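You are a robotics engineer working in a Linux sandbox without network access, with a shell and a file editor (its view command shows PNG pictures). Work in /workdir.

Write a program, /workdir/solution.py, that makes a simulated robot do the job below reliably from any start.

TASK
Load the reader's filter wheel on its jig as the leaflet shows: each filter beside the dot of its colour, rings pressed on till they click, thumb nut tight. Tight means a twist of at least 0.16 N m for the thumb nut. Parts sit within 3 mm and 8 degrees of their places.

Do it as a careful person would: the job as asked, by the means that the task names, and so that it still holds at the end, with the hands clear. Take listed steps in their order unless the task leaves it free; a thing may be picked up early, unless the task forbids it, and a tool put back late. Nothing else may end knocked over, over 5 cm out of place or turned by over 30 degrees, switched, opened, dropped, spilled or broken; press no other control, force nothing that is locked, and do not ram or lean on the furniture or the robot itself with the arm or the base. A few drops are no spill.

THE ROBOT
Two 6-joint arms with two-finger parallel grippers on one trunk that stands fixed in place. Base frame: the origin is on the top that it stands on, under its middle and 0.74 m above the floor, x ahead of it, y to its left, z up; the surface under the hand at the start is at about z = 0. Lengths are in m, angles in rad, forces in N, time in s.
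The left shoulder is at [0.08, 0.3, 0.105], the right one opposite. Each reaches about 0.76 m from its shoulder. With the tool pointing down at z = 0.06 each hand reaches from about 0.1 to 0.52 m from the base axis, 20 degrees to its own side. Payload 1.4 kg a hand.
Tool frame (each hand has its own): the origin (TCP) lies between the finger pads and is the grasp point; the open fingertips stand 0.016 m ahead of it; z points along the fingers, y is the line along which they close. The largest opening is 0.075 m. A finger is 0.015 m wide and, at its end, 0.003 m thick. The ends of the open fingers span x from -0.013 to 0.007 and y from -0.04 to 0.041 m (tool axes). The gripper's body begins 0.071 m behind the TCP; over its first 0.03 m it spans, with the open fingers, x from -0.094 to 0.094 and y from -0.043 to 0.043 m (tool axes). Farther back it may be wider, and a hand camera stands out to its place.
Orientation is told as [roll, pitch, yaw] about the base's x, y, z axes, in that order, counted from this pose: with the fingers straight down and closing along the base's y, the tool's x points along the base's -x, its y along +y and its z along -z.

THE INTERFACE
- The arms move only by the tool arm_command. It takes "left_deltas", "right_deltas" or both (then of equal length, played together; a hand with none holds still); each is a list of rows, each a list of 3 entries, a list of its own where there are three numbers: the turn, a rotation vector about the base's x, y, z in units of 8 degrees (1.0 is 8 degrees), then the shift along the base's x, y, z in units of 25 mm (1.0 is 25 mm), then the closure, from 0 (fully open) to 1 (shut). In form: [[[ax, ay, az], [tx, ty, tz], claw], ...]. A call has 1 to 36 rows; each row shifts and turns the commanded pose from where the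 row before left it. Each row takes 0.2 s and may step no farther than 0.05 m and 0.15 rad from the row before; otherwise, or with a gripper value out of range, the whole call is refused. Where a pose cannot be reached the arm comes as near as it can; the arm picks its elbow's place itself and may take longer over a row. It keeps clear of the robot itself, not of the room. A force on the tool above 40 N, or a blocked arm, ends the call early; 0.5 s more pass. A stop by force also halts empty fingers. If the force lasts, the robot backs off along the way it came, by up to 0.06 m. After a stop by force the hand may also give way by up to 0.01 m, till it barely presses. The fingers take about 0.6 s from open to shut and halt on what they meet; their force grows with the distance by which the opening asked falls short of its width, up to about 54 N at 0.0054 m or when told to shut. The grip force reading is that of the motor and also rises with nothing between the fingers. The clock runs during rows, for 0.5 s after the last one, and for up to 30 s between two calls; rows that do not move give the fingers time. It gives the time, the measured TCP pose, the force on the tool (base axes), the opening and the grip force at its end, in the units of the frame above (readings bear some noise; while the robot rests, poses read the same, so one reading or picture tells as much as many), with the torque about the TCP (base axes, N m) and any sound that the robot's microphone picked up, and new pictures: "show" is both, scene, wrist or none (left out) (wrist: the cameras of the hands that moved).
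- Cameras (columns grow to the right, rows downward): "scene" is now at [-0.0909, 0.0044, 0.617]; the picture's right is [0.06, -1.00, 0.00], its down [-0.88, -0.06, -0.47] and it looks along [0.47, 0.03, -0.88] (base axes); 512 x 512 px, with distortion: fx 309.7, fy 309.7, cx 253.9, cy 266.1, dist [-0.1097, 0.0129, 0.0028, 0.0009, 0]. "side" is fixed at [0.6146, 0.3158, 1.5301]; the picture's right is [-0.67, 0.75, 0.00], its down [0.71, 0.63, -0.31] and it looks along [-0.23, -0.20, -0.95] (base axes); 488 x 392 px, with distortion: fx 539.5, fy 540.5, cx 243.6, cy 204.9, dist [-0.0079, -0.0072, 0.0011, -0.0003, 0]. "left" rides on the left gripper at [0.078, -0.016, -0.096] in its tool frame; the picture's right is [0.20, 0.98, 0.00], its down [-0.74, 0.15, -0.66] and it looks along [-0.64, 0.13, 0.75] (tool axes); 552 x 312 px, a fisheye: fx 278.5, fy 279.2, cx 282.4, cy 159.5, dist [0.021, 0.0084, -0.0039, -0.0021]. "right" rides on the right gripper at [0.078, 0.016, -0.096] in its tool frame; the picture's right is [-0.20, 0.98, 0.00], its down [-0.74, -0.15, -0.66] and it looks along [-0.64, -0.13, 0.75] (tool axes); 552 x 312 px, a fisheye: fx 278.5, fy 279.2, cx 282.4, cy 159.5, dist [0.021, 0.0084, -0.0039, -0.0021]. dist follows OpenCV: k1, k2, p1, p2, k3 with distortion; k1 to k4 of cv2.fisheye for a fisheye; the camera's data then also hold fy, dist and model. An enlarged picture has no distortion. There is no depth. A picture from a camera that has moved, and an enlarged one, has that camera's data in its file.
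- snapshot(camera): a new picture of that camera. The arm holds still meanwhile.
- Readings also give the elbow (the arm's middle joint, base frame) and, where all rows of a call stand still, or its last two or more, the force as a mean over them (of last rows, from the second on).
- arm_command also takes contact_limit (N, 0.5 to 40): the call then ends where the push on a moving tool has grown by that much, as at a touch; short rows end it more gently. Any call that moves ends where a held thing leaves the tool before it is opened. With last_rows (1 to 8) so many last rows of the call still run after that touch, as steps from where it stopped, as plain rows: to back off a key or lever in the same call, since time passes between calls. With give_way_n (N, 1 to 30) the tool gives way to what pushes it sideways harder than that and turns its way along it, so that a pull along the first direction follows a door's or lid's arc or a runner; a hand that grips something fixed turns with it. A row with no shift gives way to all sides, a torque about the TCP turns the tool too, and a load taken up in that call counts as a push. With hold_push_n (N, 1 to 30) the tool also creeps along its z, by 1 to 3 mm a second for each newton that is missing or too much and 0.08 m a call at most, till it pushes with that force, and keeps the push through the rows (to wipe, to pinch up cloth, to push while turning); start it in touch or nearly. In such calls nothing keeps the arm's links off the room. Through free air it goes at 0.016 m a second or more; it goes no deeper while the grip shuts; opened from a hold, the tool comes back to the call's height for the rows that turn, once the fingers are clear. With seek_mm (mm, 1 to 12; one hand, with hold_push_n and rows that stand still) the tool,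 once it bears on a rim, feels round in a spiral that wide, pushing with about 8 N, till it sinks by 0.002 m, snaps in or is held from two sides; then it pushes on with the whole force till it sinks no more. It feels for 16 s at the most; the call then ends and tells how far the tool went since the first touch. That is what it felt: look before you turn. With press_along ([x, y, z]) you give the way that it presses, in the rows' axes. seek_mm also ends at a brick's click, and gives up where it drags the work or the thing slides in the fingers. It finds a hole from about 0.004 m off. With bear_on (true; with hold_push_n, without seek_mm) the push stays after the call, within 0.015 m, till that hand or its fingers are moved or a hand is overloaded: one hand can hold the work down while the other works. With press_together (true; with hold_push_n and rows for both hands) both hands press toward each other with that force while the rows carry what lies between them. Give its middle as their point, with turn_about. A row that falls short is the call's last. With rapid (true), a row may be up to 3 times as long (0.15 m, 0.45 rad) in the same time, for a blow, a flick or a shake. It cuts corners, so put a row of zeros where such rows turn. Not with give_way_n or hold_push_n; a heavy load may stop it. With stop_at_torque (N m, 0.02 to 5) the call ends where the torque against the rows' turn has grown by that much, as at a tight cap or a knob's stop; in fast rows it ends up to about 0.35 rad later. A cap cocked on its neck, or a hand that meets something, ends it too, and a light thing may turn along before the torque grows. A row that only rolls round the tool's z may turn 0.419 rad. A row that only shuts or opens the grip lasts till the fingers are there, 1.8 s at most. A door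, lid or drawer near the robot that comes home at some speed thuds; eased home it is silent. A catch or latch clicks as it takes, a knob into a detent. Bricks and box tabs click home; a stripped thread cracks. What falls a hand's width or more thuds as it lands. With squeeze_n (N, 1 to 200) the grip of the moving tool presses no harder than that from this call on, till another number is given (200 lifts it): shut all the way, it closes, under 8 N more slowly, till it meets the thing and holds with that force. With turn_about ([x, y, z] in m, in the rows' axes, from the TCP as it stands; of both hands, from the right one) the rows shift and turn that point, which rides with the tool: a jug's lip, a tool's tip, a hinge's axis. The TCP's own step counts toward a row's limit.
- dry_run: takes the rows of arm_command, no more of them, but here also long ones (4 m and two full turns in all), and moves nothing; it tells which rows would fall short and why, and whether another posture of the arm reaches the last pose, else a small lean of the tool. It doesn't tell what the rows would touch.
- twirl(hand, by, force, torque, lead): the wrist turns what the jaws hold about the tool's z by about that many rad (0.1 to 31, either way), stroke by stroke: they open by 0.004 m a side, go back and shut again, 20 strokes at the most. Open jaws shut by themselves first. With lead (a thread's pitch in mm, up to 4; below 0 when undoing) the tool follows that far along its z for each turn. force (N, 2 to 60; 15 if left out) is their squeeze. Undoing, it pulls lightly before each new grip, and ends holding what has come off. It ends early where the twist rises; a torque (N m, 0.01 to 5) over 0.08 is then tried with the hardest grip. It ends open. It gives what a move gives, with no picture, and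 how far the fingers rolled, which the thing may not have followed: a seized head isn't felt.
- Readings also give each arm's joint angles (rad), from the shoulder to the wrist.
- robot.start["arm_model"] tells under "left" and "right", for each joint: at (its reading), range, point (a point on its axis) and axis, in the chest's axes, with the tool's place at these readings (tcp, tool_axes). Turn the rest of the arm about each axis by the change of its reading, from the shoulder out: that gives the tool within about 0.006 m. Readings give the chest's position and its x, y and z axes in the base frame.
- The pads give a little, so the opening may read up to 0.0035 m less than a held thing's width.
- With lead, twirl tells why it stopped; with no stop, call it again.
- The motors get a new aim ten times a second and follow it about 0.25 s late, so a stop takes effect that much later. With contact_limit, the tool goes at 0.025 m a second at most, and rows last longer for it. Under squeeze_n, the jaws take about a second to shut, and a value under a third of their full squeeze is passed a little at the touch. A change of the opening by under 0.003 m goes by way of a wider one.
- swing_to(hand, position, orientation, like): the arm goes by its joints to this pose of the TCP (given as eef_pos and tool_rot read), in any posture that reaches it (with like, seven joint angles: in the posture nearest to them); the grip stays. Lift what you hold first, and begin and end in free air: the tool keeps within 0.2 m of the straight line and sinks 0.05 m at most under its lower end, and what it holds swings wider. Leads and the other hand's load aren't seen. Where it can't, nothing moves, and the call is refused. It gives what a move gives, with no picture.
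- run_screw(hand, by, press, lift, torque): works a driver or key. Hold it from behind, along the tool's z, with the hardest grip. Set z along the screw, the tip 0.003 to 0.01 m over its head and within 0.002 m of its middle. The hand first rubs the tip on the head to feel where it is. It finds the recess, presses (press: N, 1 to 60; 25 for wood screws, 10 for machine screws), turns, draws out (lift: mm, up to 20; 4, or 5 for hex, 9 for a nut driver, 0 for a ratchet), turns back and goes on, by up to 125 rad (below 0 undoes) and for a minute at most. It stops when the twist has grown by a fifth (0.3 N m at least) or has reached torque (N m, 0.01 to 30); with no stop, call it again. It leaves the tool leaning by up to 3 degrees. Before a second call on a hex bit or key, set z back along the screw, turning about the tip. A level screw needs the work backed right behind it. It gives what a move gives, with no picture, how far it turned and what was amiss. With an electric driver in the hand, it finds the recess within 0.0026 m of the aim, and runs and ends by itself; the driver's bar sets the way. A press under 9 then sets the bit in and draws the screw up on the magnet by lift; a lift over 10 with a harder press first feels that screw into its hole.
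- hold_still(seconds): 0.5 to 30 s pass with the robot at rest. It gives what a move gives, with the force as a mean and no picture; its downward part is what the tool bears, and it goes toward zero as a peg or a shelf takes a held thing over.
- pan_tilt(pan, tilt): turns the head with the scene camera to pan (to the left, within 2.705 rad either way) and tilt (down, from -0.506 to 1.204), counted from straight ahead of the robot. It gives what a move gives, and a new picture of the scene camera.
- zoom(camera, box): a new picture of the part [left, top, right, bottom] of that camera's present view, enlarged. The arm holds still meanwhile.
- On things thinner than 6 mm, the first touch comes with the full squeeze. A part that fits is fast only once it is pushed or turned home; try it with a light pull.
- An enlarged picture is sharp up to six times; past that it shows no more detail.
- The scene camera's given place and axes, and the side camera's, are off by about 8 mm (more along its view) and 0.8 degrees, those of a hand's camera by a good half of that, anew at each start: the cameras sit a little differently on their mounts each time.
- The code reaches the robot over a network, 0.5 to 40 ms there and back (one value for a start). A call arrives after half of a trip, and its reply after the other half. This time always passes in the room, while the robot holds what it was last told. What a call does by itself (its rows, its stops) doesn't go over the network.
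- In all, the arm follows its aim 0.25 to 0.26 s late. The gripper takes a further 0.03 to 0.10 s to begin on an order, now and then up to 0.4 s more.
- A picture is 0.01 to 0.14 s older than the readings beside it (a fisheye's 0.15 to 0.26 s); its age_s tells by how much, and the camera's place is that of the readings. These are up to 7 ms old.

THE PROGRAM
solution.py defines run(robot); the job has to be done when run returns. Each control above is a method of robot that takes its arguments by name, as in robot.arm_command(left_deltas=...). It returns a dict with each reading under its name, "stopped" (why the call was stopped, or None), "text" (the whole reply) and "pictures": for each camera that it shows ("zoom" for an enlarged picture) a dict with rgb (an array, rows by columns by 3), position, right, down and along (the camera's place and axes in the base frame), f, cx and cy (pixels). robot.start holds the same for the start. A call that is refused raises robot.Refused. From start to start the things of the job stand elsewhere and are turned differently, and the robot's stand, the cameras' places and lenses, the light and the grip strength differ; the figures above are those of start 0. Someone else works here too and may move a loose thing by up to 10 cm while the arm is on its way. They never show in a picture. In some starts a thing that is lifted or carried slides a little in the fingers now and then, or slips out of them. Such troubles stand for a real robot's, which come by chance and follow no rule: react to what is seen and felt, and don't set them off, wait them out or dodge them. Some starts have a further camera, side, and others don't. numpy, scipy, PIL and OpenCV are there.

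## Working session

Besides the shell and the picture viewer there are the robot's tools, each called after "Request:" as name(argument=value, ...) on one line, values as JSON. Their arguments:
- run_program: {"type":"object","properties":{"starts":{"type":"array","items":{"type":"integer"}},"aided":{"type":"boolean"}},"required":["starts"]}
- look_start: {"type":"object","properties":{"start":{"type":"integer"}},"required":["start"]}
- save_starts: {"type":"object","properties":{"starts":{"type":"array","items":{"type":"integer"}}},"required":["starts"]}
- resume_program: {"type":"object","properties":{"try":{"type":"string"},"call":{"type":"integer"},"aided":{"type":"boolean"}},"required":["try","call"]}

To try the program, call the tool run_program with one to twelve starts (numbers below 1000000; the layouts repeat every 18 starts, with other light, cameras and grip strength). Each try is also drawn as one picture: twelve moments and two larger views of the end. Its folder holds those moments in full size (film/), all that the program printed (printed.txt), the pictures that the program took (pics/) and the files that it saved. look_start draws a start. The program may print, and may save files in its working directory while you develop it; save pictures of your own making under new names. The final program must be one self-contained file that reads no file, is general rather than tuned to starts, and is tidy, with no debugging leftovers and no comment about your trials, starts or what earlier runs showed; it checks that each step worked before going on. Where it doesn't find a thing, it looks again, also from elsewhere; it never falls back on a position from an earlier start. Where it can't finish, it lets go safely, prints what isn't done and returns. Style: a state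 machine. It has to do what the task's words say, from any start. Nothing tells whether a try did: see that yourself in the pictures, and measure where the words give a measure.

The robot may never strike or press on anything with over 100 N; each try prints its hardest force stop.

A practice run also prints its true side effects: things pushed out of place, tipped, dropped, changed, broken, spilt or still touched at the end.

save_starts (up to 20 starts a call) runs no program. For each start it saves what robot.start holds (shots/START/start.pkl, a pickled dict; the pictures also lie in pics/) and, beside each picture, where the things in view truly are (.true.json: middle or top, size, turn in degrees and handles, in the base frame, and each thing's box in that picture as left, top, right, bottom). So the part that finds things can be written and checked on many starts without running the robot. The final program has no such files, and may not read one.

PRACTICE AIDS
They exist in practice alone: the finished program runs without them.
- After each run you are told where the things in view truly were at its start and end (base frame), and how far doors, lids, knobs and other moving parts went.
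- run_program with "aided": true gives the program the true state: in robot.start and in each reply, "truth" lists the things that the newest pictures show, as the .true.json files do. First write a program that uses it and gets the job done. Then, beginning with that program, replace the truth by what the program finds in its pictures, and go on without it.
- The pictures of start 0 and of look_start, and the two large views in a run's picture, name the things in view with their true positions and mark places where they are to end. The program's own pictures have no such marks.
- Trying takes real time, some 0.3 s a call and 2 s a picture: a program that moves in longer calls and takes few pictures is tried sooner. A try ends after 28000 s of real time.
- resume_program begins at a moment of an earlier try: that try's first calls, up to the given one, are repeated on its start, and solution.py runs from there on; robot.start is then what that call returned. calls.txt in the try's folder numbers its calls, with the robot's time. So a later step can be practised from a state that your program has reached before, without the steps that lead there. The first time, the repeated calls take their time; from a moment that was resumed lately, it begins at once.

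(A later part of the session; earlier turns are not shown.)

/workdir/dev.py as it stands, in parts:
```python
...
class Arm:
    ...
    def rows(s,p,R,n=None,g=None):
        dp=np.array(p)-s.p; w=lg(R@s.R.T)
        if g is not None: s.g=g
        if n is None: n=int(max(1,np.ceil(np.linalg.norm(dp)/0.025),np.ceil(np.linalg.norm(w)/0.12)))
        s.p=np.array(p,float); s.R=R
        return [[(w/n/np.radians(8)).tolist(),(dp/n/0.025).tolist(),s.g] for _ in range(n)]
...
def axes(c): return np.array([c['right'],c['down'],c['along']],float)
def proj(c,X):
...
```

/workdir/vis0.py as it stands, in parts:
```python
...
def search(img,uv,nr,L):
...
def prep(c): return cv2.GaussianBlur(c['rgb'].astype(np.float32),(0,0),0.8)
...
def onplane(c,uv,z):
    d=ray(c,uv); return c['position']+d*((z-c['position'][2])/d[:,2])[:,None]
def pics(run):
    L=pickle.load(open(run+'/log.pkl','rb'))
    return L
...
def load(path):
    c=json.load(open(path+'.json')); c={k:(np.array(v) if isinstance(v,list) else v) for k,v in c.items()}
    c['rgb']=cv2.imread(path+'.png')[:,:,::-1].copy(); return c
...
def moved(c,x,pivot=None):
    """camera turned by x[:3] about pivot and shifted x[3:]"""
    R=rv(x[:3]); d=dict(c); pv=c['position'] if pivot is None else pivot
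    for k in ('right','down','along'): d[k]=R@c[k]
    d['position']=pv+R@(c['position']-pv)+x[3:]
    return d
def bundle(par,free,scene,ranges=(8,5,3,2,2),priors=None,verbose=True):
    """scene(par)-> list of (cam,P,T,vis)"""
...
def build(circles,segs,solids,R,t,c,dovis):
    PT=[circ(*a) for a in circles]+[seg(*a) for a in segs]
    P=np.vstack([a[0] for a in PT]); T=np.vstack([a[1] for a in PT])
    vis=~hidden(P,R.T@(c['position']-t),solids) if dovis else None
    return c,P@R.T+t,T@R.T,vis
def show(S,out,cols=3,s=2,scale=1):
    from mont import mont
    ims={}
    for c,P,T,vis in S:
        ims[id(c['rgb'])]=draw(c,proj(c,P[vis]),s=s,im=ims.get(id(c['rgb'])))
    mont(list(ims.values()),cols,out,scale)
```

View /workdir/tmp/b.png

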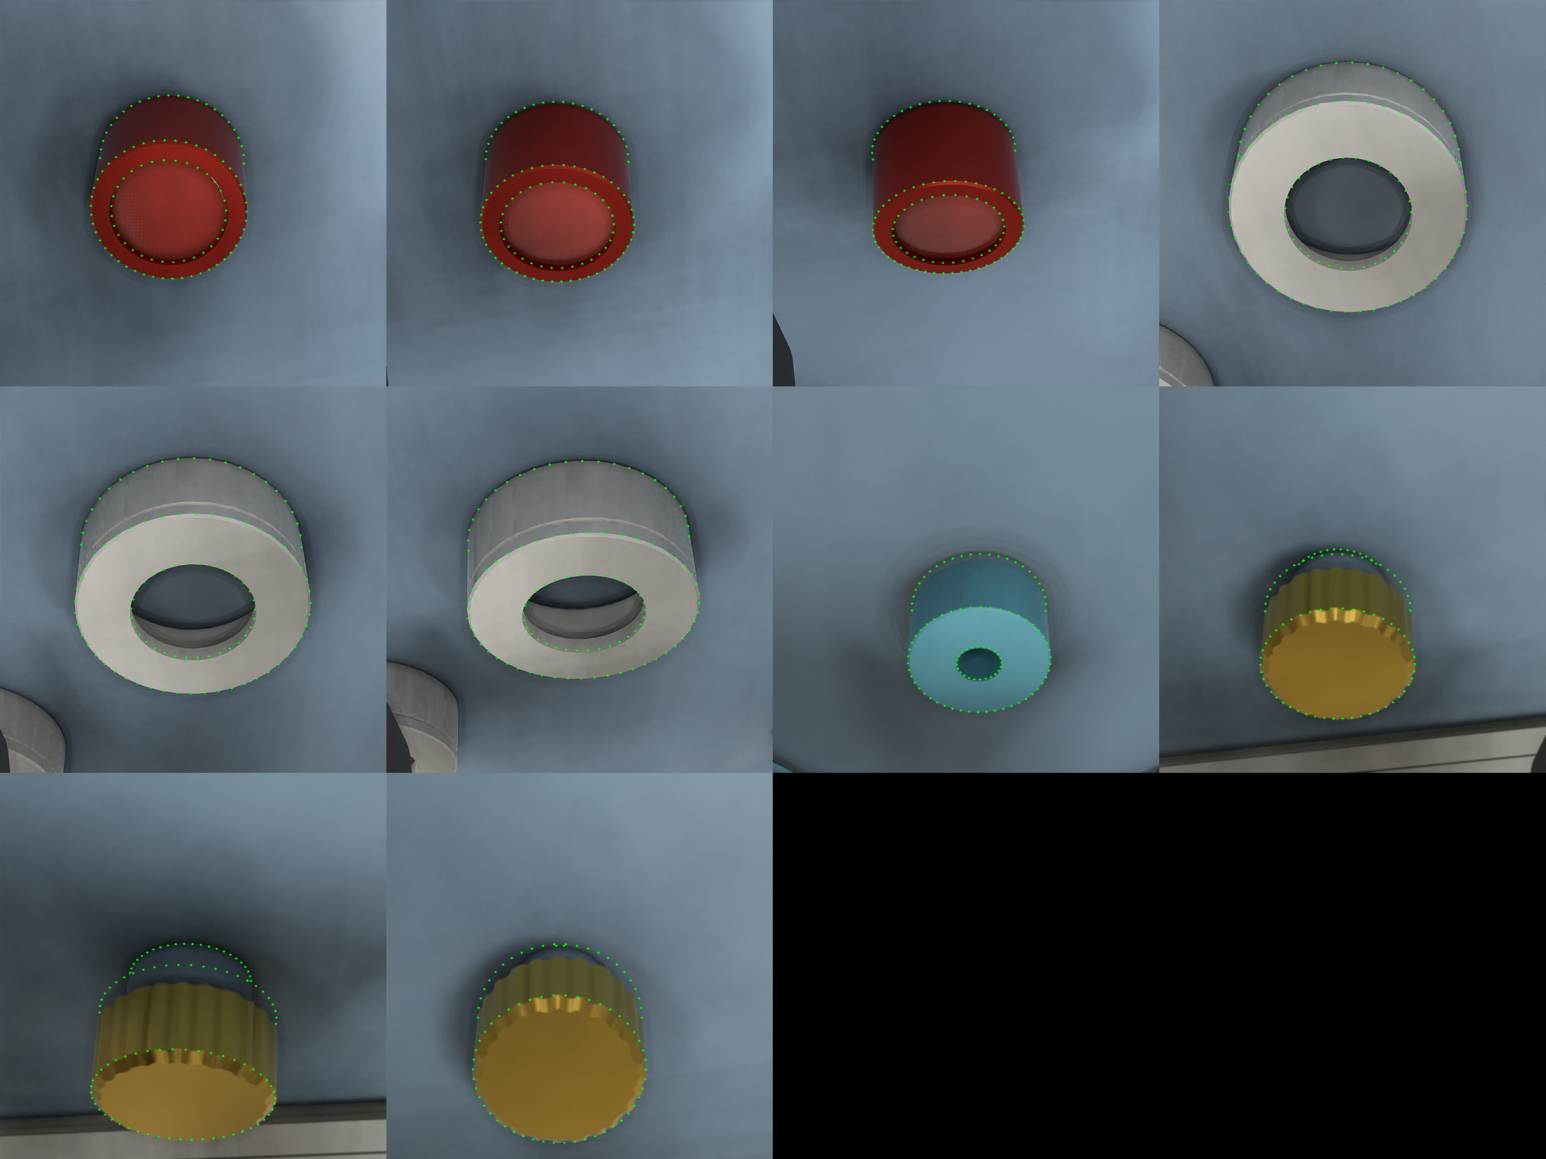

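```bash
cd /workdir; cat > g4.py <<'EOF'
from vis0 import *
c6=load('runs/002_start0/pics/006_zoom'); c7=load('runs/002_start0/pics/007_zoom')
cam=np.array([-0.00981944,-0.0058534,-0.00439813,0.00442583,0.00220454,-0.00572121])
a=moved(c6,cam); b=moved(c7,cam)
W=np.array([.215,.226,0])
def pol(c,uv,z,O): 
    d=onplane(c,uv,z)-O; return np.c_[np.hypot(d[:,0],d[:,1])*1e3,np.degrees(np.arctan2(d[:,1],d[:,0]))].round(1).tolist()
print('dots',pol(a,[(290,287),(219,305),(174,261),(202,201),(271,183),(315,225)],.008,W))
print('tri',pol(a,[(276,411),(256,386),(287,380)],.008,W))
print('rim',pol(a,[(50,275),(441,225),(280,81)],.008,W))
print('pockets',pol(a,[(333,328),(192,365),(104,277),(159,160),(294,126),(382,206)],.011,W))
sc=onplane(b,[(99,132),(427,147),(425,386),(69,369)],.01); J=sc.mean(0); print(J,(sc-J)*1e3)
print((onplane(b,[(78,118),(450,133),(450,411),(43,394),(246,383),(233,401),(259,402)],.008)-J)*1e3)
print(pol(b,[(115,252),(395,255),(255,140),(253,364)],.012,J))
for z in (.04,.05,.055,.06): print(z,(onplane(b,[(256,176)],z)-J)*1e3,(onplane(b,[(255,213)],z-.02)-J)*1e3)
EOF
python3 g4.py
```

```text
dots [[27.0, -131.9], [27.4, 170.2], [27.1, 111.6], [25.8, 51.7], [25.9, -9.7], [25.9, -70.9]]
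tri [[71.7, -160.0], [60.2, -165.1], [61.0, -154.6]]
rim [[72.3, 105.0], [73.0, -80.9], [71.5, 0.9]]
pockets [[53.0, -131.2], [53.3, 171.1], [52.2, 112.1], [50.2, 51.6], [50.4, -10.7], [52.0, -71.4]]
[0.38842603 0.01961527 0.01      ] [[ 67.87798234  78.42062918   0.        ]
 [ 69.03672492 -78.54849971   0.        ]
 [-67.86505737 -78.11736394   0.        ]
 [-69.04964989  78.24523447   0.        ]]
[[ 77.833116    89.69519195  -2.        ]
 [ 80.4030886  -89.80656787  -2.        ]
 [-78.87179453 -89.27105174  -2.        ]
 [-81.5303075   88.47830424  -2.        ]
 [-70.03000981   0.25939683  -2.        ]
 [-79.80158531   5.40285855  -2.        ]
 [-79.58714933  -5.95353581  -2.        ]]
[[64.0, 94.5], [63.9, -88.5], [66.2, 3.1], [62.6, -177.9]]
0.04 [[19.76741544  1.22976937 30.        ]] [[15.24033973  1.03979337 10.        ]]
0.05 [[11.10846252  0.98049523 40.        ]] [[ 6.95083996  0.8021639  20.        ]]
0.055 [[ 6.77898606  0.85585816 45.        ]] [[ 2.80609008  0.68334916 25.        ]]
0.06 [[ 2.4495096   0.73122108 50.        ]] [[-1.3386598   0.56453442 30.        ]]
```

```bash
cd /workdir; cat >> vis0.py <<'EOF'
def coarse(c,P,T,vis,rng=90,ds=4):
    im=cv2.resize(c['rgb'].astype(np.float32),None,fx=1/ds,fy=1/ds,interpolation=cv2.INTER_AREA); im=cv2.GaussianBlur(im,(0,0),0.8)
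    gx=cv2.Sobel(im,-1,1,0); gy=cv2.Sobel(im,-1,0,1)
    xx,yy,xy=(gx*gx).sum(2),(gy*gy).sum(2),(gx*gy).sum(2); m=xx+yy+60**2
    A,B=(xx-yy)/m,2*xy/m
    uv=proj(c,P[vis]); t=proj(c,P[vis]+1e-5*T[vis])-uv; an=2*np.arctan2(t[:,0],-t[:,1])
    r=rng//ds; A=np.pad(A,2*r+200); B=np.pad(B,2*r+200); S=np.zeros((2*r+1,2*r+1))
    for (u,v),a in zip((uv/ds).astype(int),an):
        if -200<u<330 and -200<v<330:
            sl=np.s_[v+r+200:v+3*r+201,u+r+200:u+3*r+201]; S+=A[sl]*np.cos(a)+B[sl]*np.sin(a)
    j,i=np.unravel_index(S.argmax(),S.shape)
    return np.array([i-r,j-r])*ds
EOF
cat > g5.py <<'EOF'
from vis0 import *
cam=np.array([-0.00981944,-0.0058534,-0.00439813,0.00442583,0.00220454,-0.00572121])
a=moved(load('runs/004_start0/pics/001_zoom'),cam); b=moved(load('runs/004_start0/pics/002_zoom'),cam)
L=pics('runs/005_start0'); Z=[r['pictures']['zoom'] for n,k,r in L if n=='zoom']
Z4=[load('runs/004_start0/pics/'+n+'_zoom') for n in ('008','011','010')]
def wheelm(p):
    C=[((0,0,p['t']),p['R'],90),((0,0,0),p['R'],90),((0,0,p['H']),p['hR'],32),((0,0,p['H']),p['hr'],20)]; So=[(0,0,0,p['hR'],0,p['H'])]
    for k in range(6):
        u=np.array([np.cos(np.radians(30+60*k)),np.sin(np.radians(30+60*k))]); d=u*p['D']; q=u*p['Q']
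        C+=[((*d,p['t']),p['dr'],14),((*q,p['ch']),p['cR'],24),((*q,p['ch']),p['cr'],24),((*q,p['lz']),p['lr'],20),((*q,0),p['lr'],20)]
        So+=[(*q,p['cr'],p['cR']+.004,0,p['t']),(*q,p['cr'],p['cR'],0,p['ch']),(*q,p['lr'],p['cR'],0,p['lz'])]
    So.append((0,0,.069,p['R'],0,p['t']))
    A,B,Cc=(p['ta'],0,p['t']),(p['tb'],p['tw'],p['t']),(p['tb'],-p['tw'],p['t'])
    return C,[(A,B,6),(B,Cc,6),(Cc,A,6)],So
par=dict(t=.008,R=.073,H=.026,hR=.013,hr=.007,D=.0265,Q=.052,dr=.0045,ch=.011,cR=.0155,cr=.013,lz=.003,lr=.01,ta=.0705,tb=.059,tw=.0055,w=np.array([.215,.226]),yaw=np.radians(-160.))
X=np.array([.215,.226,0]); views=[Z[i] for i in (0,1,3,7,10,11)]+Z4
def f(p,dv):
    R=rv([0,0,p['yaw']]); return [build(*wheelm(p),R,np.r_[p['w'],0],a,dv)]+[build(*wheelm(p),rv([0,0,np.radians(-160)]),X,moved(c,p[f'v{i}'],X),dv) for i,c in enumerate(views)]
for i,c in enumerate(views):
    S=build(*wheelm(par),rv([0,0,par['yaw']]),X,c,True); d=coarse(*S,rng=140)
    e=onplane(c,proj(c,X+[0,0,.01])+d,.01)[0]-X; par[f'v{i}']=np.r_[0,0,0,-e[:2],0]
vs=[f'v{i}' for i in range(len(views))]
par=bundle(par,vs+['w','yaw'],f,(14,10,7,5))
G=['t','R','H','hR','hr','D','Q','dr','ch','cR','cr','lz','lr','ta','tb','tw']
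par=bundle(par,vs+G+['w','yaw'],f,(6,4,3,2,2))
print({k:np.round(par[k]*1e3,2).tolist() for k in G+['w','yaw']})
for v in vs: print(np.degrees(par[v][:3]).round(2),(par[v][3:]*1e3).round(1))
S=f(par,True); show([S[i] for i in (0,2,8,9)],'tmp/a.png',2,2,0.7)
pickle.dump(par,open('tmp/wheelpar.pkl','wb'))
EOF
time python3 g5.py
```

```text
14 5784 med 2.156
10 5811 med 1.825
7 5757 med 1.565
5 5695 med 1.223
6 5731 med 0.629
4 6132 med 0.483
3 6045 med 0.358
2 5840 med 0.315
2 5822 med 0.319
{'t': 6.68, 'R': 72.98, 'H': 24.58, 'hR': 13.85, 'hr': 7.38, 'D': 26.62, 'Q': 52.17, 'dr': 5.19, 'ch': 9.49, 'cR': 15.59, 'cr': 13.86, 'lz': 0.02, 'lr': 9.7, 'ta': 71.42, 'tb': 60.12, 'tw': 6.21, 'w': [214.86, 226.65], 'yaw': -2787.08}
[ 1.84  1.3  -3.24] [-4.6  8.8  1.4]
[ 1.9   1.18 -3.14] [-2.9  7.8  1.4]
[ 2.07  2.02 -3.4 ] [-1.7  0.2 -1.7]
[ 2.04  1.27 -3.17] [ 3.9 15.2  0.7]
[ 2.36  1.25 -3.17] [-4.8  9.7  0.2]
[ 1.47  1.29 -3.38] [-2.   6.7  3. ]
[ 1.92  1.67 -3.36] [-3.8  7.7  1. ]
[ 2.63  1.75 -3.09] [-5.7  9.4 -2.9]
[ 2.61  1.16 -3.04] [-5.3  9.5 -2.1]
real	1m38.350s
user	1m48.475s
sys	0m0.190s
```

View /workdir/tmp/a.png

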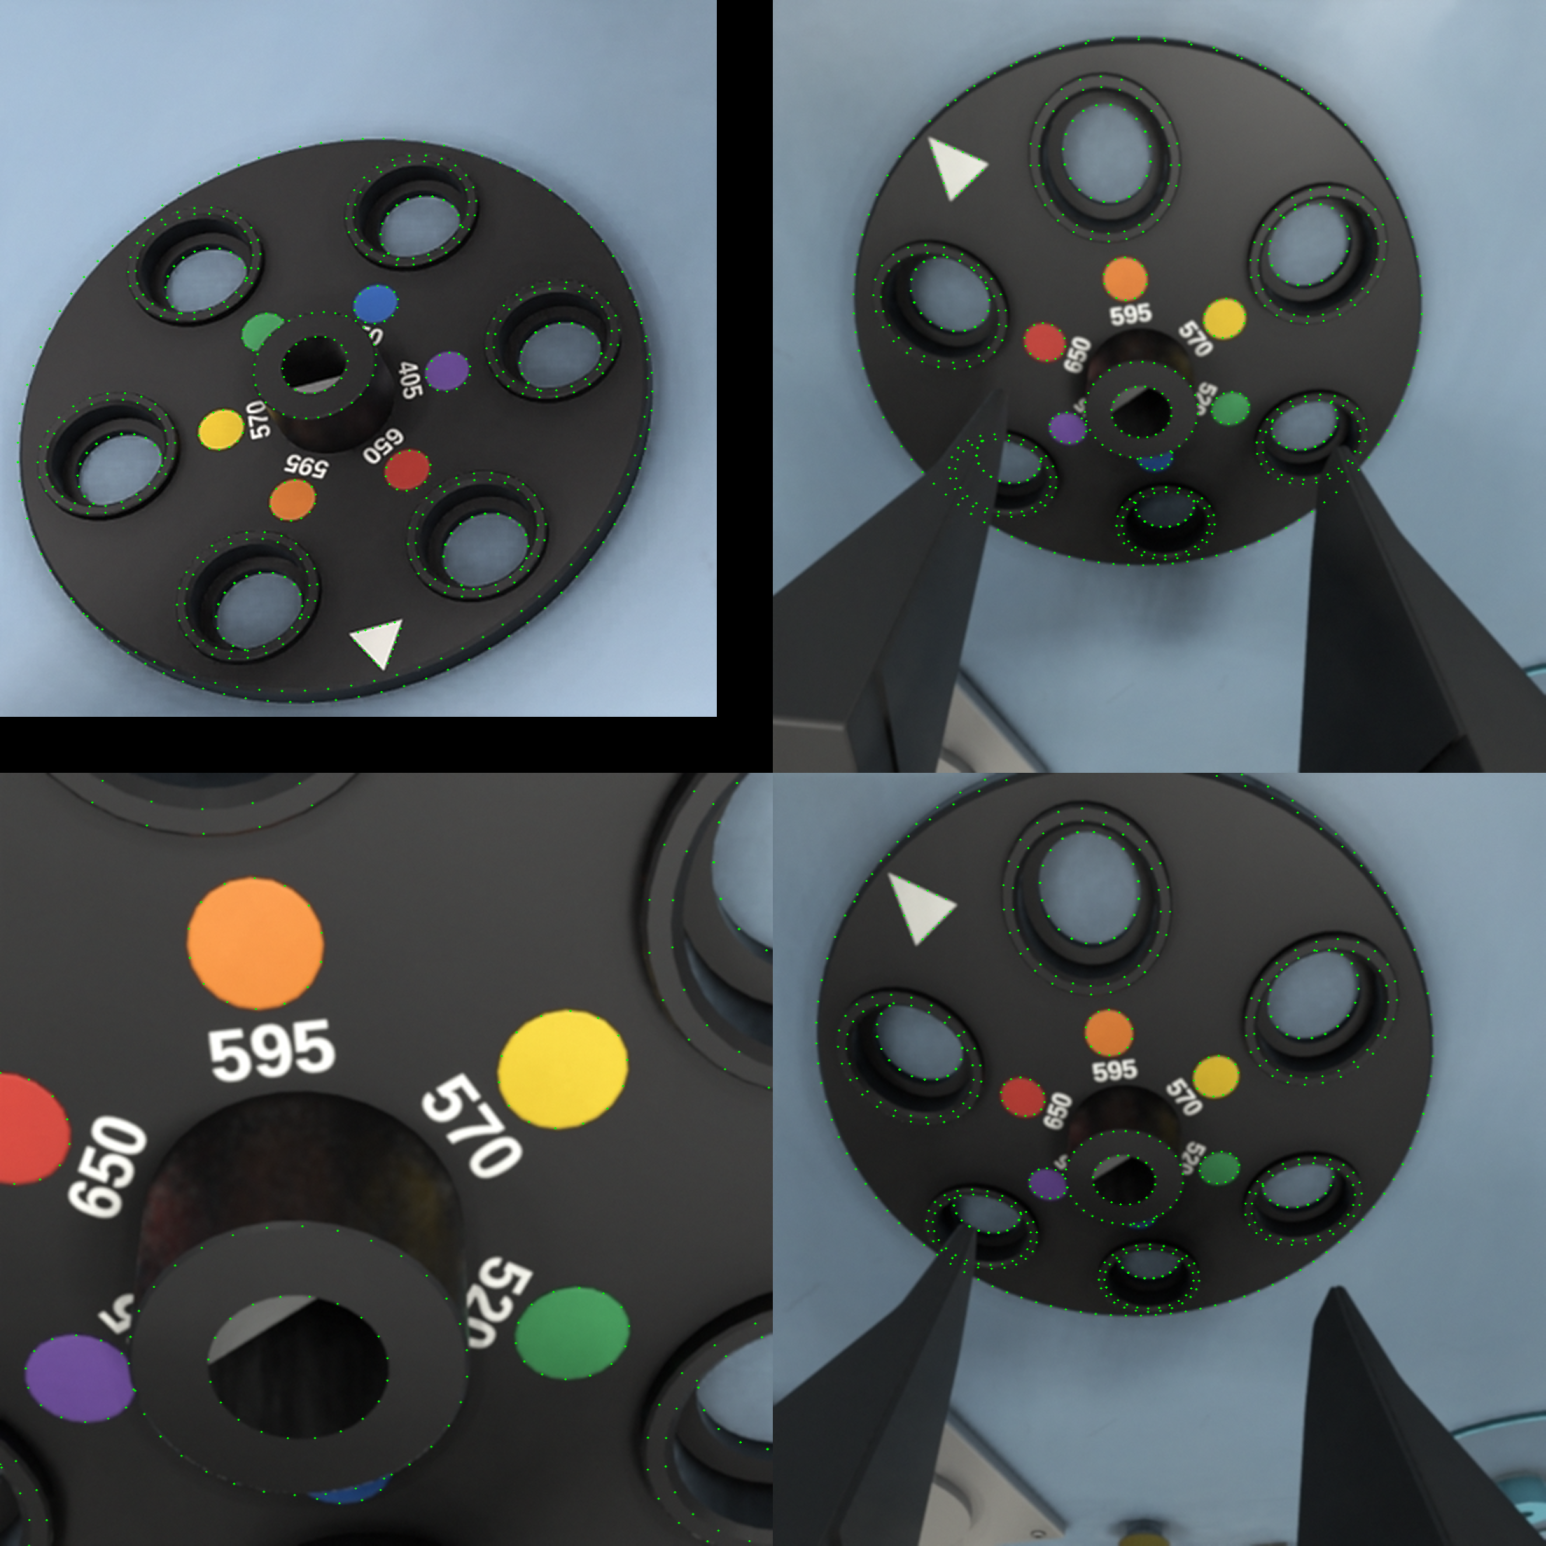

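```bash
cd /workdir; cat > g6.py <<'EOF'
from vis0 import *
cam=np.array([-0.00981944,-0.0058534,-0.00439813,0.00442583,0.00220454,-0.00572121])
b=moved(load('runs/004_start0/pics/002_zoom'),cam)
L=pics('runs/005_start0'); Z=[r['pictures']['zoom'] for n,k,r in L if n=='zoom']
Z4=[load('runs/004_start0/pics/'+n+'_zoom') for n in ('016','019')]
def jigm(p):
    C=[((0,0,p['dz']),p['dR'],90),((0,0,p['pz']),p['dR'],90),((0,0,p['sz']),p['sr'],16)]; So=[(0,0,0,p['dR'],0,p['dz']),(0,0,0,.004,0,p['sz']-.001),(0,0,0,.007,0,.036)]
    for sx in (-1,1):
        for sy in (-1,1): C+=[((sx*p['sx'],sy*p['sy'],p['pz']),p['scr'],12),((sx*p['sx'],sy*p['sy'],p['hz']),p['hxr'],8)]
    K=[(p['px'],p['py'],p['pz']),(p['px'],-p['py'],p['pz']),(-p['px'],-p['py'],p['pz']),(-p['px'],p['py'],p['pz'])]
    A,B,Cc=(p['ta'],0,p['pz']),(p['tb'],p['tw'],p['pz']),(p['tb'],-p['tw'],p['pz'])
    return C,[(A,B,6),(Cc,A,6)]+[(K[i],K[i-1],20) for i in range(4)],So
par=dict(dz=.012,dR=.064,pz=.008,sz=.0625,sr=.003,sx=.069,sy=.079,scr=.0045,hz=.0105,hxr=.0017,px=.08,py=.09,ta=.07,tb=.0798,tw=.0057,w=np.array([.3884,.0196]),yaw=np.radians(180.4))
X=np.array([.3884,.0196,0]); views=[Z[i] for i in (12,14,17,21,31,36)]
def f(p,dv):
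    R=rv([0,0,p['yaw']]); return [build(*jigm(p),R,np.r_[p['w'],0],b,dv)]+[build(*jigm(p),rv([0,0,np.pi]),X,moved(c,p[f'v{i}'],X),dv) for i,c in enumerate(views)]
for i,c in enumerate(views):
    best=None
    r0=np.radians([2.5,2.,-3]) if i<4 else np.radians([0,-1.5,0])
    c2=moved(c,np.r_[r0,0,0,0],X)
    S=build(*jigm(par),rv([0,0,par['yaw']]),X,c2,True); d=coarse(*S,rng=100)
    e=onplane(c2,proj(c2,X+[0,0,.01])+d,.01)[0]-X; par[f'v{i}']=np.r_[r0,-e[:2],0]
vs=[f'v{i}' for i in range(len(views))]
par=bundle(par,vs+['w','yaw'],f,(16,12,8,5))
G=['dz','dR','sz','sr','sx','sy','scr','hz','hxr','px','py','ta','tw']
par=bundle(par,vs+G+['w','yaw'],f,(5,3,2,2))
print({k:np.round(par[k]*1e3,2).tolist() for k in G+['w','yaw']})
for v in vs: print(np.degrees(par[v][:3]).round(2),(par[v][3:]*1e3).round(1))
S=f(par,True); show([S[i] for i in (0,1,3,5)],'tmp/a.png',2,2,0.7)
pickle.dump(par,open('tmp/jigpar.pkl','wb'))
EOF
time python3 g6.py
```

```text
16 1691 med 1.97
12 1739 med 1.691
8 1750 med 1.529
5 1728 med 1.216
5 1725 med 0.481
3 1690 med 0.357
2 1648 med 0.3
2 1642 med 0.297
{'dz': 14.3, 'dR': 64.07, 'sz': 63.44, 'sr': 4.01, 'sx': 68.66, 'sy': 78.42, 'scr': 3.64, 'hz': 10.37, 'hxr': 1.71, 'px': 79.47, 'py': 89.84, 'ta': 69.13, 'tw': 6.4, 'w': [388.12, 19.86], 'yaw': 3143.76}
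[ 3.16  1.06 -2.73] [-3.9 14.3 -3.7]
[ 3.32  1.49 -2.73] [-2.8 14.7 -0.5]
[ 3.47  1.72 -2.67] [-3.9 10.  -0.9]
[-3.61  2.61 -6.12] [ 2.6 29.3 -3.2]
[ 0.35 -1.41  0.24] [ 5.8  6.6 -1.2]
[ 0.49 -1.77  0.05] [ 4.4  9.7 -2.1]
real	0m27.746s
user	0m31.343s
sys	0m0.200s
```

View /workdir/tmp/a.png

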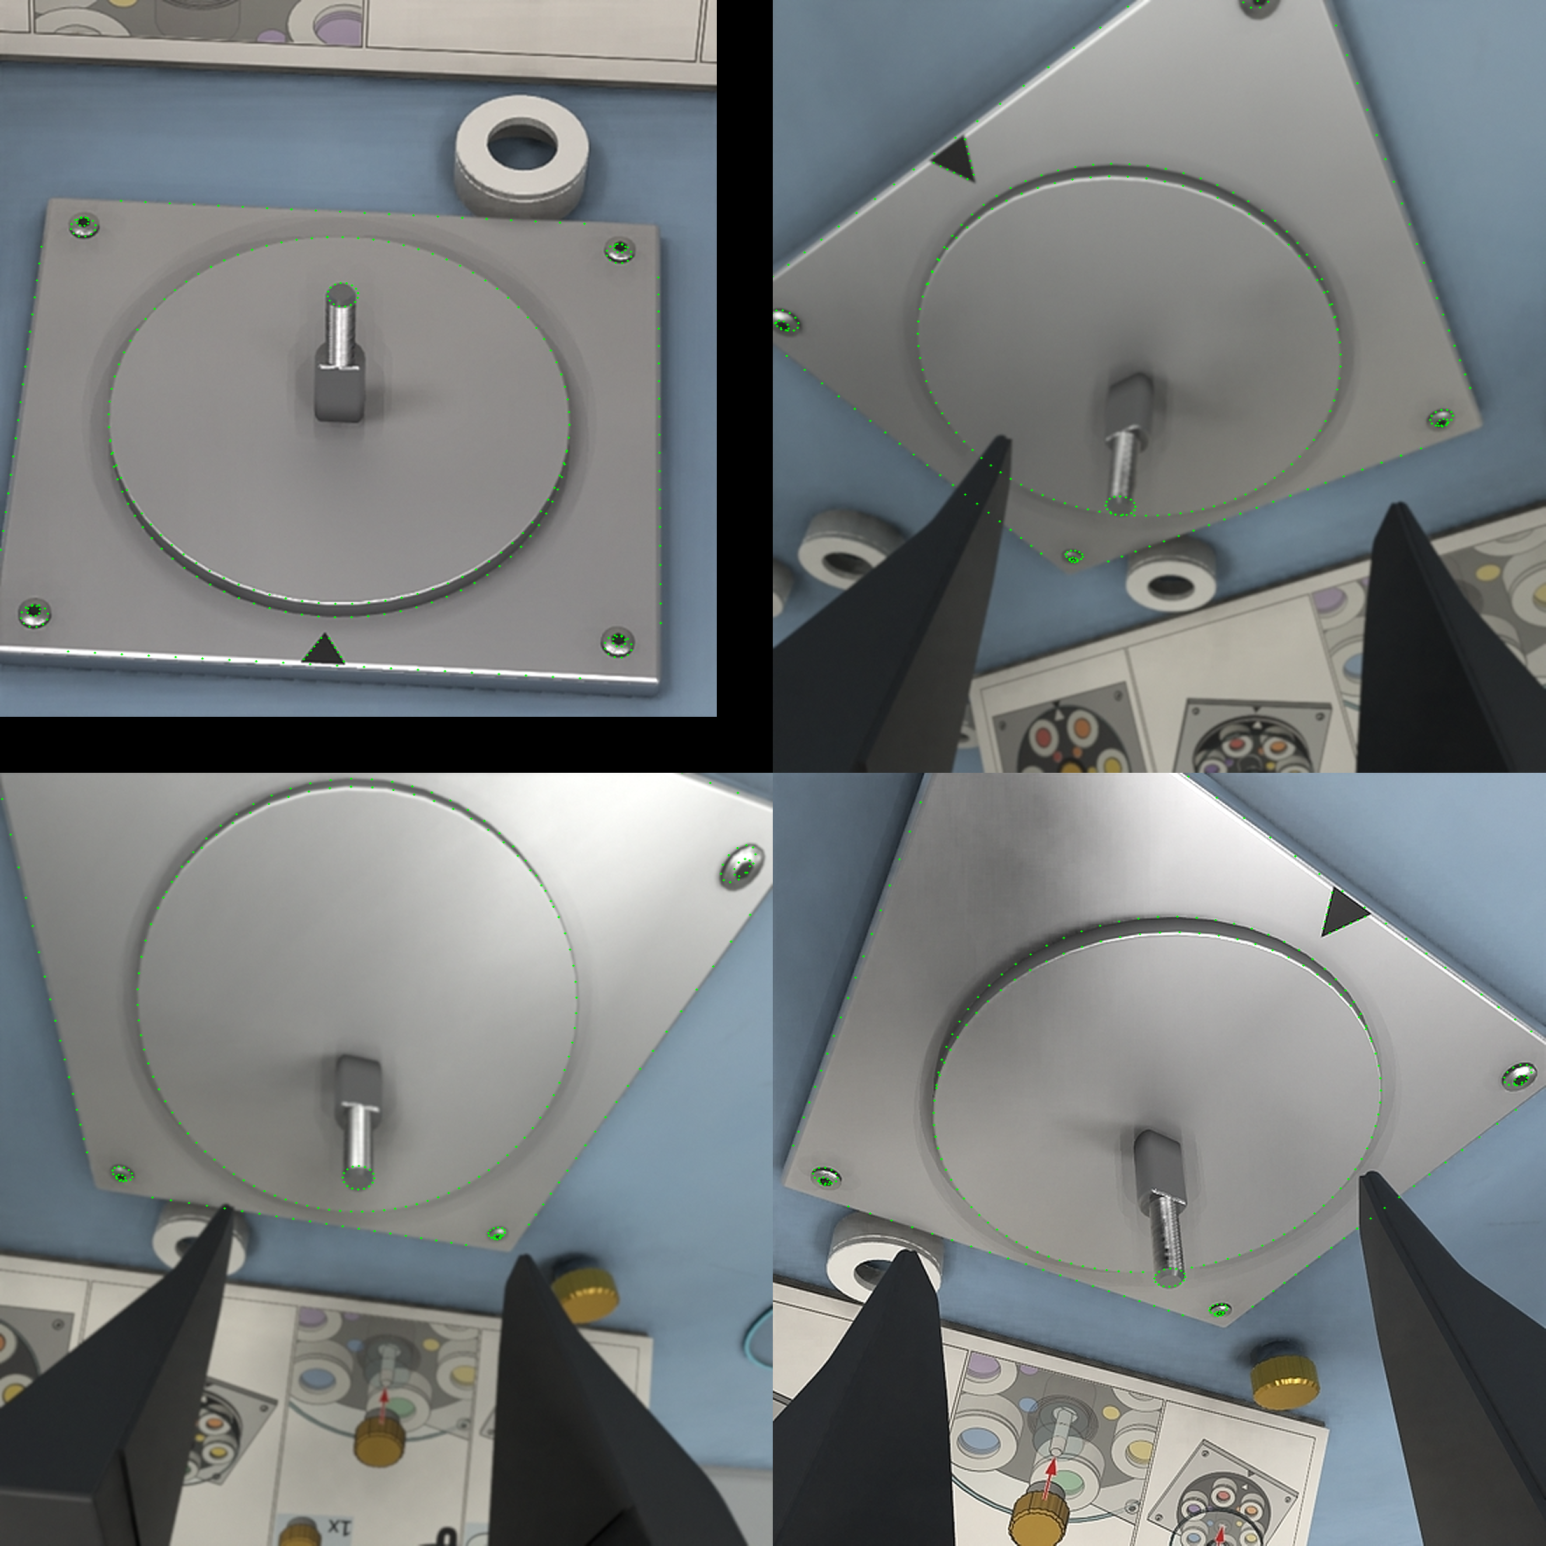

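```bash
cd /workdir; mkdir -p src; cat > src/a_geom.py <<'EOF'
import cv2
import numpy as np
from scipy.spatial.transform import Rotation

MM = 1e-3
DEG = np.pi / 180
UP = np.array([0.0, 0.0, 1.0])
TOOL_DOWN = np.diag([-1.0, 1.0, -1.0])


# ---------------------------------------------------------------- poses (4 x 4 matrices)

def rot(vector):
    return cv2.Rodrigues(np.asarray(vector, float).reshape(3, 1))[0]


def rotvec(matrix):
    return Rotation.from_matrix(matrix[:3, :3]).as_rotvec()


def pose(position=(0, 0, 0), rotation=None):
    out = np.eye(4)
    out[:3, 3] = position
    if rotation is not None:
        out[:3, :3] = rotation
    return out


def upright(position, yaw=0.0):
    return pose(position, rot(UP * yaw))


def inv(frame):
    return pose(-frame[:3, :3].T @ frame[:3, 3], frame[:3, :3].T)


def apply(frame, points):
    return np.asarray(points, float) @ frame[:3, :3].T + frame[:3, 3]


def nudged(frame, step):
    """The frame turned by step[:3] about its own origin and shifted by step[3:]."""
    return pose(frame[:3, 3] + step[3:], rot(step[:3]) @ frame[:3, :3])


def difference(frame, origin):
    """The step that nudges origin onto frame."""
    return np.r_[rotvec(frame[:3, :3] @ origin[:3, :3].T), frame[:3, 3] - origin[:3, 3]]


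def yaw_of(frame):
    return np.arctan2(frame[1, 0], frame[0, 0])


def lean_of(frame):
    return np.arccos(np.clip(frame[2, 2], -1, 1))


def wrap(angle):
    return (angle + np.pi) % (2 * np.pi) - np.pi


def heading(angle):
    return np.array([np.cos(angle), np.sin(angle), 0.0])


def norm(vector):
    return float(np.linalg.norm(vector))


def tool_rotation(yaw, tilt):
    """Fingers down and closing level, then leaning by tilt so that they point along yaw."""
    return rot(UP * yaw) @ rot([0, -tilt, 0]) @ TOOL_DOWN
EOF
cat > t1.py <<'EOF'
exec(open('src/a_geom.py').read())
import vis0, pickle, kin
from vis0 import circ, seg, hidden, search, prep, proj, coarse, onplane, moved, build, show, axes
exec('\n'.join(l for l in open('g5.py').read().split('par=dict')[0].split('\n')[5:]))
exec('\n'.join(l for l in open('g6.py').read().split('par=dict')[0].split('\n')[5:]))
wp=pickle.load(open('tmp/wheelpar.pkl','rb')); jp=pickle.load(open('tmp/jigpar.pkl','rb'))
def fit(c,model,T0,ranges=(16,12,8,5,3,2,2)):
    img=prep(c); T=T0.copy(); A=axes(c)
    for L in ranges:
        _,P,Tg,vis=build(*model,T[:3,:3],T[:3,3],c,True)
        uv=proj(c,P); t=proj(c,P+1e-5*Tg)-uv; t/=np.linalg.norm(t,axis=1)[:,None]; n=np.c_[-t[:,1],t[:,0]]
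        d,g,ok=search(img,uv,n,L); ok&=vis
        Q=(P-c['position'])@A.T
        G=np.c_[n*c['f']/Q[:,2:],-(n*Q[:,:2]).sum(1)*c['f']/Q[:,2]**2]@A
        J=np.c_[np.cross(P-T[:3,3],G),G][ok]; d=d[ok]; w0=np.minimum(g[ok]/10,1); x=np.zeros(6)
        for s in (L/2,L/4,L/5,L/5,L/5):
            w=w0/(1+((d-J@x)/max(s,.3))**2)**2
            x=np.linalg.solve(J.T@(J*w[:,None])+np.diag([1e2]*3+[1e3]*3),J.T@(w*d))
        T=nudged(T,x)
    return T,(w0*(np.abs(d-J@x)<.7)).sum()/vis.sum()
out={}
for run in ('runs/005_start0','runs/005_start18'):
    L=pickle.load(open(run+'/log.pkl','rb')); rows=[]; k=0
    for i,(n,kw,r) in enumerate(L):
        if n!='zoom': continue
        c=r['pictures']['zoom']; side=kw['camera']; rd=L[i-1][2]
        name='wheel' if k<12 else 'jig' if (k<25 or 31<=k<40) else None; k+=1
        if not name: continue
        model=wheelm(wp) if name=='wheel' else jigm(jp)
        T0=upright([.215,.226,.0014],-160*DEG) if name=='wheel' else upright([.3884,.0196,0],np.pi)
        best=None
        for r0 in ([0,0,0],[3,0,0],[-3,0,0],[0,3,0],[0,-3,0],[0,0,3],[0,0,-3])+(() if not rows else (rows[-1]['d'][:3]/DEG,)):
            T=nudged(T0,np.r_[np.array(r0)*DEG,0,0,0])
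            d=coarse(*build(*model,T[:3,:3],T[:3,3],c,True),rng=120)
            T[:3,3]=onplane(c,proj(c,T[:3,3])+d,T[2,3])[0]
            T,q=fit(c,model,T)
            if best is None or q>best[1]: best=T,q
        T,q=best; d=difference(T,T0)
        C=pose(c['position'],axes(c).T)
        rows.append(dict(side=side,name=name,d=d,q=np.array(rd[side+'_joint angles'])[[0,1,3,4,5,6]],tool=pose(rd[side+'_eef_pos'],kin.rpy(rd[side+'_tool_rot'])),cam=C,obs=inv(C)@T,T0=T0,qual=q,F=rd[side+'_wrist_force'],M=rd[side+'_ft_torque']))
        print(k-1,side,name,round(q,2),(d[:3]/DEG).round(2),(d[3:]*1e3).round(1),rows[-1]['q'])
    out[run]=(L[0][2]['arm_model'],rows)
pickle.dump(out,open('tmp/obs.pkl','wb'))
EOF
time python3 t1.py
```

```text
0 left wheel 0.75 [-1.82 -1.29  3.24] [ 5.1 -8.6 -2.4] [ 0.443 -0.208  2.149  1.199  1.567 -0.007]
1 left wheel 0.65 [-1.91 -1.18  3.14] [ 3.4 -7.7 -2.5] [ 0.445 -0.178  2.283  1.033  1.567 -0.007]
2 left wheel 0.7 [-2.11 -1.61  3.39] [ 4.7 -3.  -1.1] [ 0.295 -0.246  2.18   1.208  1.571  0.632]
3 left wheel 0.65 [-2.07 -2.02  3.4 ] [1.6 0.  0.3] [ 0.195 -0.351  2.332  1.162  1.573  1.318]
4 left wheel 0.7 [-2.14 -1.58  3.07] [ 3.8 -3.4 -1.4] [ 0.293 -0.236  2.251  1.127  1.573  0.632]
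5 left wheel 0.71 [-1.82 -1.19  3.12] [ 3.8 -8.  -2. ] [ 4.420e-01 -1.900e-01  2.220e+00  1.115e+00  1.571e+00  2.000e-03]
6 left wheel 0.72 [-1.84 -1.13  3.15] [  1.1 -13.   -2.5] [ 0.597 -0.237  2.255  1.121  1.571 -0.63 ]
7 left wheel 0.69 [-2.01 -1.28  3.18] [ -3.1 -15.4  -1.6] [ 0.695 -0.358  2.335  1.159  1.569 -1.319]
8 left wheel 0.71 [-1.86 -1.19  3.46] [  1.5 -12.2  -2.5] [ 0.599 -0.237  2.253  1.126  1.569 -0.637]
9 left wheel 0.71 [-1.89 -1.19  3.44] [ 4.2 -7.5 -2.4] [ 0.447 -0.187  2.217  1.117  1.571 -0.005]
10 left wheel 0.68 [-2.37 -1.25  3.17] [ 5.3 -9.4 -1.1] [ 4.430e-01 -2.430e-01  2.243e+00  9.700e-01  1.573e+00 -2.000e-03]
11 left wheel 0.75 [-1.48 -1.3   3.37] [ 2.5 -6.6 -4.1] [ 0.445 -0.052  2.135  1.197  1.571 -0.003]
12 left jig 0.62 [-3.2  -1.09  2.75] [  4.5 -13.9   4.5] [ 0.695  0.363  1.44   1.072  1.569 -0.002]
13 left jig 0.63 [-3.17 -1.09  2.86] [  4.3 -12.7   4.4] [ 0.695  0.368  1.511  1.     1.569 -0.002]
14 left jig 0.62 [-3.33 -1.5   2.74] [  3.4 -14.4   1.5] [ 0.695  0.581  1.199  1.093  1.569 -0.003]
15 left jig 0.59 [-3.55 -1.07  2.46] [  3.4 -14.3   5.3] [ 0.696  0.405  1.497  0.806  1.571 -0.002]
16 left jig 0.61 [-3.29 -1.55  2.79] [  3.6 -14.1   1.8] [ 0.696  0.576  1.204  1.093  1.573 -0.002]
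17 left jig 0.64 [-3.45 -1.78  2.72] [ 4.4 -9.7  1.5] [0.696 0.604 1.157 1.189 1.749 0.761]
18 left jig 0.6 [-2.74 -1.51  3.05] [-0.  -4.3  0.8] [0.595 0.653 1.122 1.37  1.573 1.642]
19 left jig 0.64 [-3.51 -1.83  2.56] [  3.4 -10.    2. ] [0.696 0.611 1.152 1.197 1.752 0.773]
20 left jig 0.61 [-3.38 -1.5   2.71] [  3.6 -14.5   1.6] [0.696 0.583 1.196 1.101 1.576 0.003]
21 left jig 0.63 [-2.97 -0.83  2.74] [  0.5 -16.6   1.3] [ 0.696  0.611  1.145  1.199  1.388 -0.766]
22 left jig 0.55 [-3.08 -0.54  3.05] [ -5.9 -16.9  -2.4] [ 0.794  0.653  1.119  1.374  1.564 -1.646]
23 left jig 0.65 [-2.93 -0.83  2.86] [  1.2 -16.1   1. ] [ 0.696  0.611  1.145  1.201  1.389 -0.773]
24 left jig 0.61 [-3.2  -1.18  3.02] [  5.7 -12.8   4.2] [ 0.696  0.368  1.431  1.079  1.571 -0.003]
31 right jig 0.64 [-0.31  1.4  -0.24] [-5.8 -6.5  1.4] [0.764 0.4   1.389 1.093 1.571 0.002]
32 right jig 0.65 [-0.34  1.43 -0.29] [-5.1 -6.7  2.3] [0.764 0.483 1.349 1.052 1.571 0.003]
33 right jig 0.53 [-0.36  1.32  0.09] [-5.1 -7.   2.4] [0.764 0.606 1.169 1.021 1.571 0.003]
34 right jig 0.48 [-0.29  1.27  0.07] [-5.1 -6.6  1.7] [0.764 0.524 1.323 0.869 1.573 0.005]
35 right jig 0.52 [-0.42  1.27  0.17] [-5.4 -6.5  2.4] [0.764 0.607 1.168 1.019 1.574 0.003]
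36 right jig 0.52 [-0.47  1.79 -0.05] [-4.3 -9.7  2.3] [ 0.745  0.642  1.103  1.108  1.372 -0.6  ]
37 right jig 0.51 [-0.34  1.3   0.28] [-6.4 -5.8  2.5] [0.763 0.613 1.161 1.019 1.571 0.002]
38 right jig 0.52 [-0.38  0.77  0.35] [-5.5 -3.1  2.6] [0.782 0.641 1.112 1.101 1.772 0.599]
39 right jig 0.65 [-0.29  1.41 -0.23] [-5.8 -6.9  2.5] [0.761 0.485 1.272 1.124 1.573 0.003]
0 left wheel 0.73 [-2.1  -1.69  2.71] [ 6.4 -8.9 11.1] [ 4.470e-01 -2.110e-01  2.152e+00  1.197e+00  1.567e+00  2.000e-03]
1 left wheel 0.64 [-2.15 -1.65  2.79] [ 5.  -7.  11.1] [ 4.450e-01 -1.800e-01  2.288e+00  1.030e+00  1.567e+00  2.000e-03]
2 left wheel 0.7 [-1.97 -1.98  2.68] [ 7.4 -3.3 12. ] [ 0.297 -0.248  2.182  1.206  1.569  0.635]
3 left wheel 0.63 [-1.74 -2.17  2.81] [ 4.9  1.3 13.2] [ 0.195 -0.354  2.337  1.161  1.571  1.319]
4 left wheel 0.68 [-1.94 -2.    2.53] [ 6.6 -3.2 11.7] [ 0.295 -0.236  2.253  1.126  1.571  0.639]
5 left wheel 0.67 [-2.19 -1.64  2.68] [ 5.6 -8.2 11.2] [ 4.430e-01 -1.920e-01  2.220e+00  1.117e+00  1.569e+00  2.000e-03]
6 left wheel 0.7 [-2.42 -1.49  2.6 ] [  1.8 -12.8  11.2] [ 0.597 -0.23   2.251  1.126  1.569 -0.627]
7 left wheel 0.68 [-2.69 -1.3   2.6 ] [ -3.2 -14.3  12.1] [ 0.693 -0.353  2.334  1.161  1.571 -1.319]
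8 left wheel 0.7 [-2.41 -1.48  2.93] [  2.  -12.3  11. ] [ 0.593 -0.234  2.251  1.129  1.571 -0.639]
9 left wheel 0.68 [-2.09 -1.69  2.87] [ 5.9 -7.9 11.1] [ 0.443 -0.194  2.22   1.119  1.569 -0.007]
10 left wheel 0.66 [-2.5  -1.79  2.55] [ 4.7 -9.1 11.8] [ 4.470e-01 -2.440e-01  2.243e+00  9.720e-01  1.573e+00 -2.000e-03]
11 left wheel 0.75 [-1.73 -1.66  2.76] [ 5.6 -8.3  9.1] [ 0.447 -0.056  2.135  1.201  1.569  0.   ]
12 left jig 0.46 [-3.35 -1.24  2.05] [  4.4 -13.5  17.2] [0.698 0.367 1.443 1.068 1.574 0.005]
13 left jig 0.44 [-3.23 -1.25  2.09] [  4.1 -11.9  17.8] [0.698 0.37  1.518 0.993 1.574 0.005]
14 left jig 0.57 [-3.49 -1.96  2.33] [  2.7 -11.7  14.6] [0.695 0.579 1.204 1.093 1.573 0.   ]
15 left jig 0.18 [ 1.39 -1.83  3.2 ] [  7.8 -10.1   7.3] [0.695 0.405 1.494 0.806 1.573 0.   ]
16 left jig 0.57 [-3.52 -1.98  2.27] [  3.  -11.8  14.8] [0.695 0.576 1.206 1.093 1.569 0.   ]
17 left jig 0.55 [-3.22 -2.26  2.17] [ 3.4 -9.8 14.5] [0.696 0.6   1.162 1.185 1.752 0.766]
18 left jig 0.59 [-2.4  -1.69  2.53] [ 3.5 -3.  13.8] [0.597 0.648 1.127 1.368 1.573 1.646]
19 left jig 0.53 [-3.27 -2.33  2.03] [  2.9 -10.4  14.7] [0.696 0.607 1.157 1.192 1.754 0.77 ]
20 left jig 0.57 [-3.58 -2.    2.17] [  2.2 -12.8  14.9] [0.696 0.581 1.199 1.101 1.574 0.003]
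21 left jig 0.63 [-3.58 -1.15  2.25] [  0.9 -13.1  14.2] [ 0.695  0.609  1.147  1.196  1.386 -0.766]
22 left jig 0.59 [-3.84 -0.55  2.34] [ -6.  -15.3  11.3] [ 0.794  0.654  1.117  1.374  1.566 -1.639]
23 left jig 0.63 [-3.61 -1.16  2.36] [  1.7 -12.4  14.9] [ 0.695  0.607  1.154  1.197  1.384 -0.773]
24 left jig 0.47 [-3.33 -1.38  2.26] [  5.8 -12.5  17.4] [ 0.696  0.372  1.429  1.082  1.571 -0.002]
31 right jig 0.64 [-1.6   1.5  -0.12] [-2.7 -9.3  5.4] [0.764 0.387 1.408 1.079 1.571 0.005]
32 right jig 0.63 [-1.6   1.47 -0.17] [-2.  -8.9  6.6] [0.764 0.473 1.367 1.04  1.571 0.007]
33 right jig 0.47 [-1.62  1.47 -0.08] [-2.  -9.9  7.8] [0.761 0.607 1.166 1.019 1.571 0.002]
34 right jig 0.14 [-2.78  6.53  6.61] [ 18.7 -12.4  10.9] [0.763 0.517 1.333 0.86  1.573 0.003]
35 right jig 0.48 [-1.64  1.41  0.11] [-2.5 -9.2  8. ] [0.763 0.606 1.171 1.016 1.573 0.002]
36 right jig 0.5 [-1.58  1.21  0.06] [  1.  -10.2   7.5] [ 0.745  0.639  1.112  1.1    1.374 -0.595]
37 right jig 0.48 [-1.63  1.37  0.29] [-3.3 -8.4  7.8] [ 0.763  0.611  1.161  1.025  1.569 -0.002]
38 right jig 0.48 [-1.46  1.44  0.54] [-5.7 -6.3  8.4] [0.784 0.642 1.107 1.105 1.773 0.602]
39 right jig 0.64 [-1.56  1.51 -0.14] [-2.4 -9.9  6.7] [0.761 0.482 1.272 1.122 1.571 0.003]
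real	0m38.544s
user	0m35.730s
sys	0m1.973s
```

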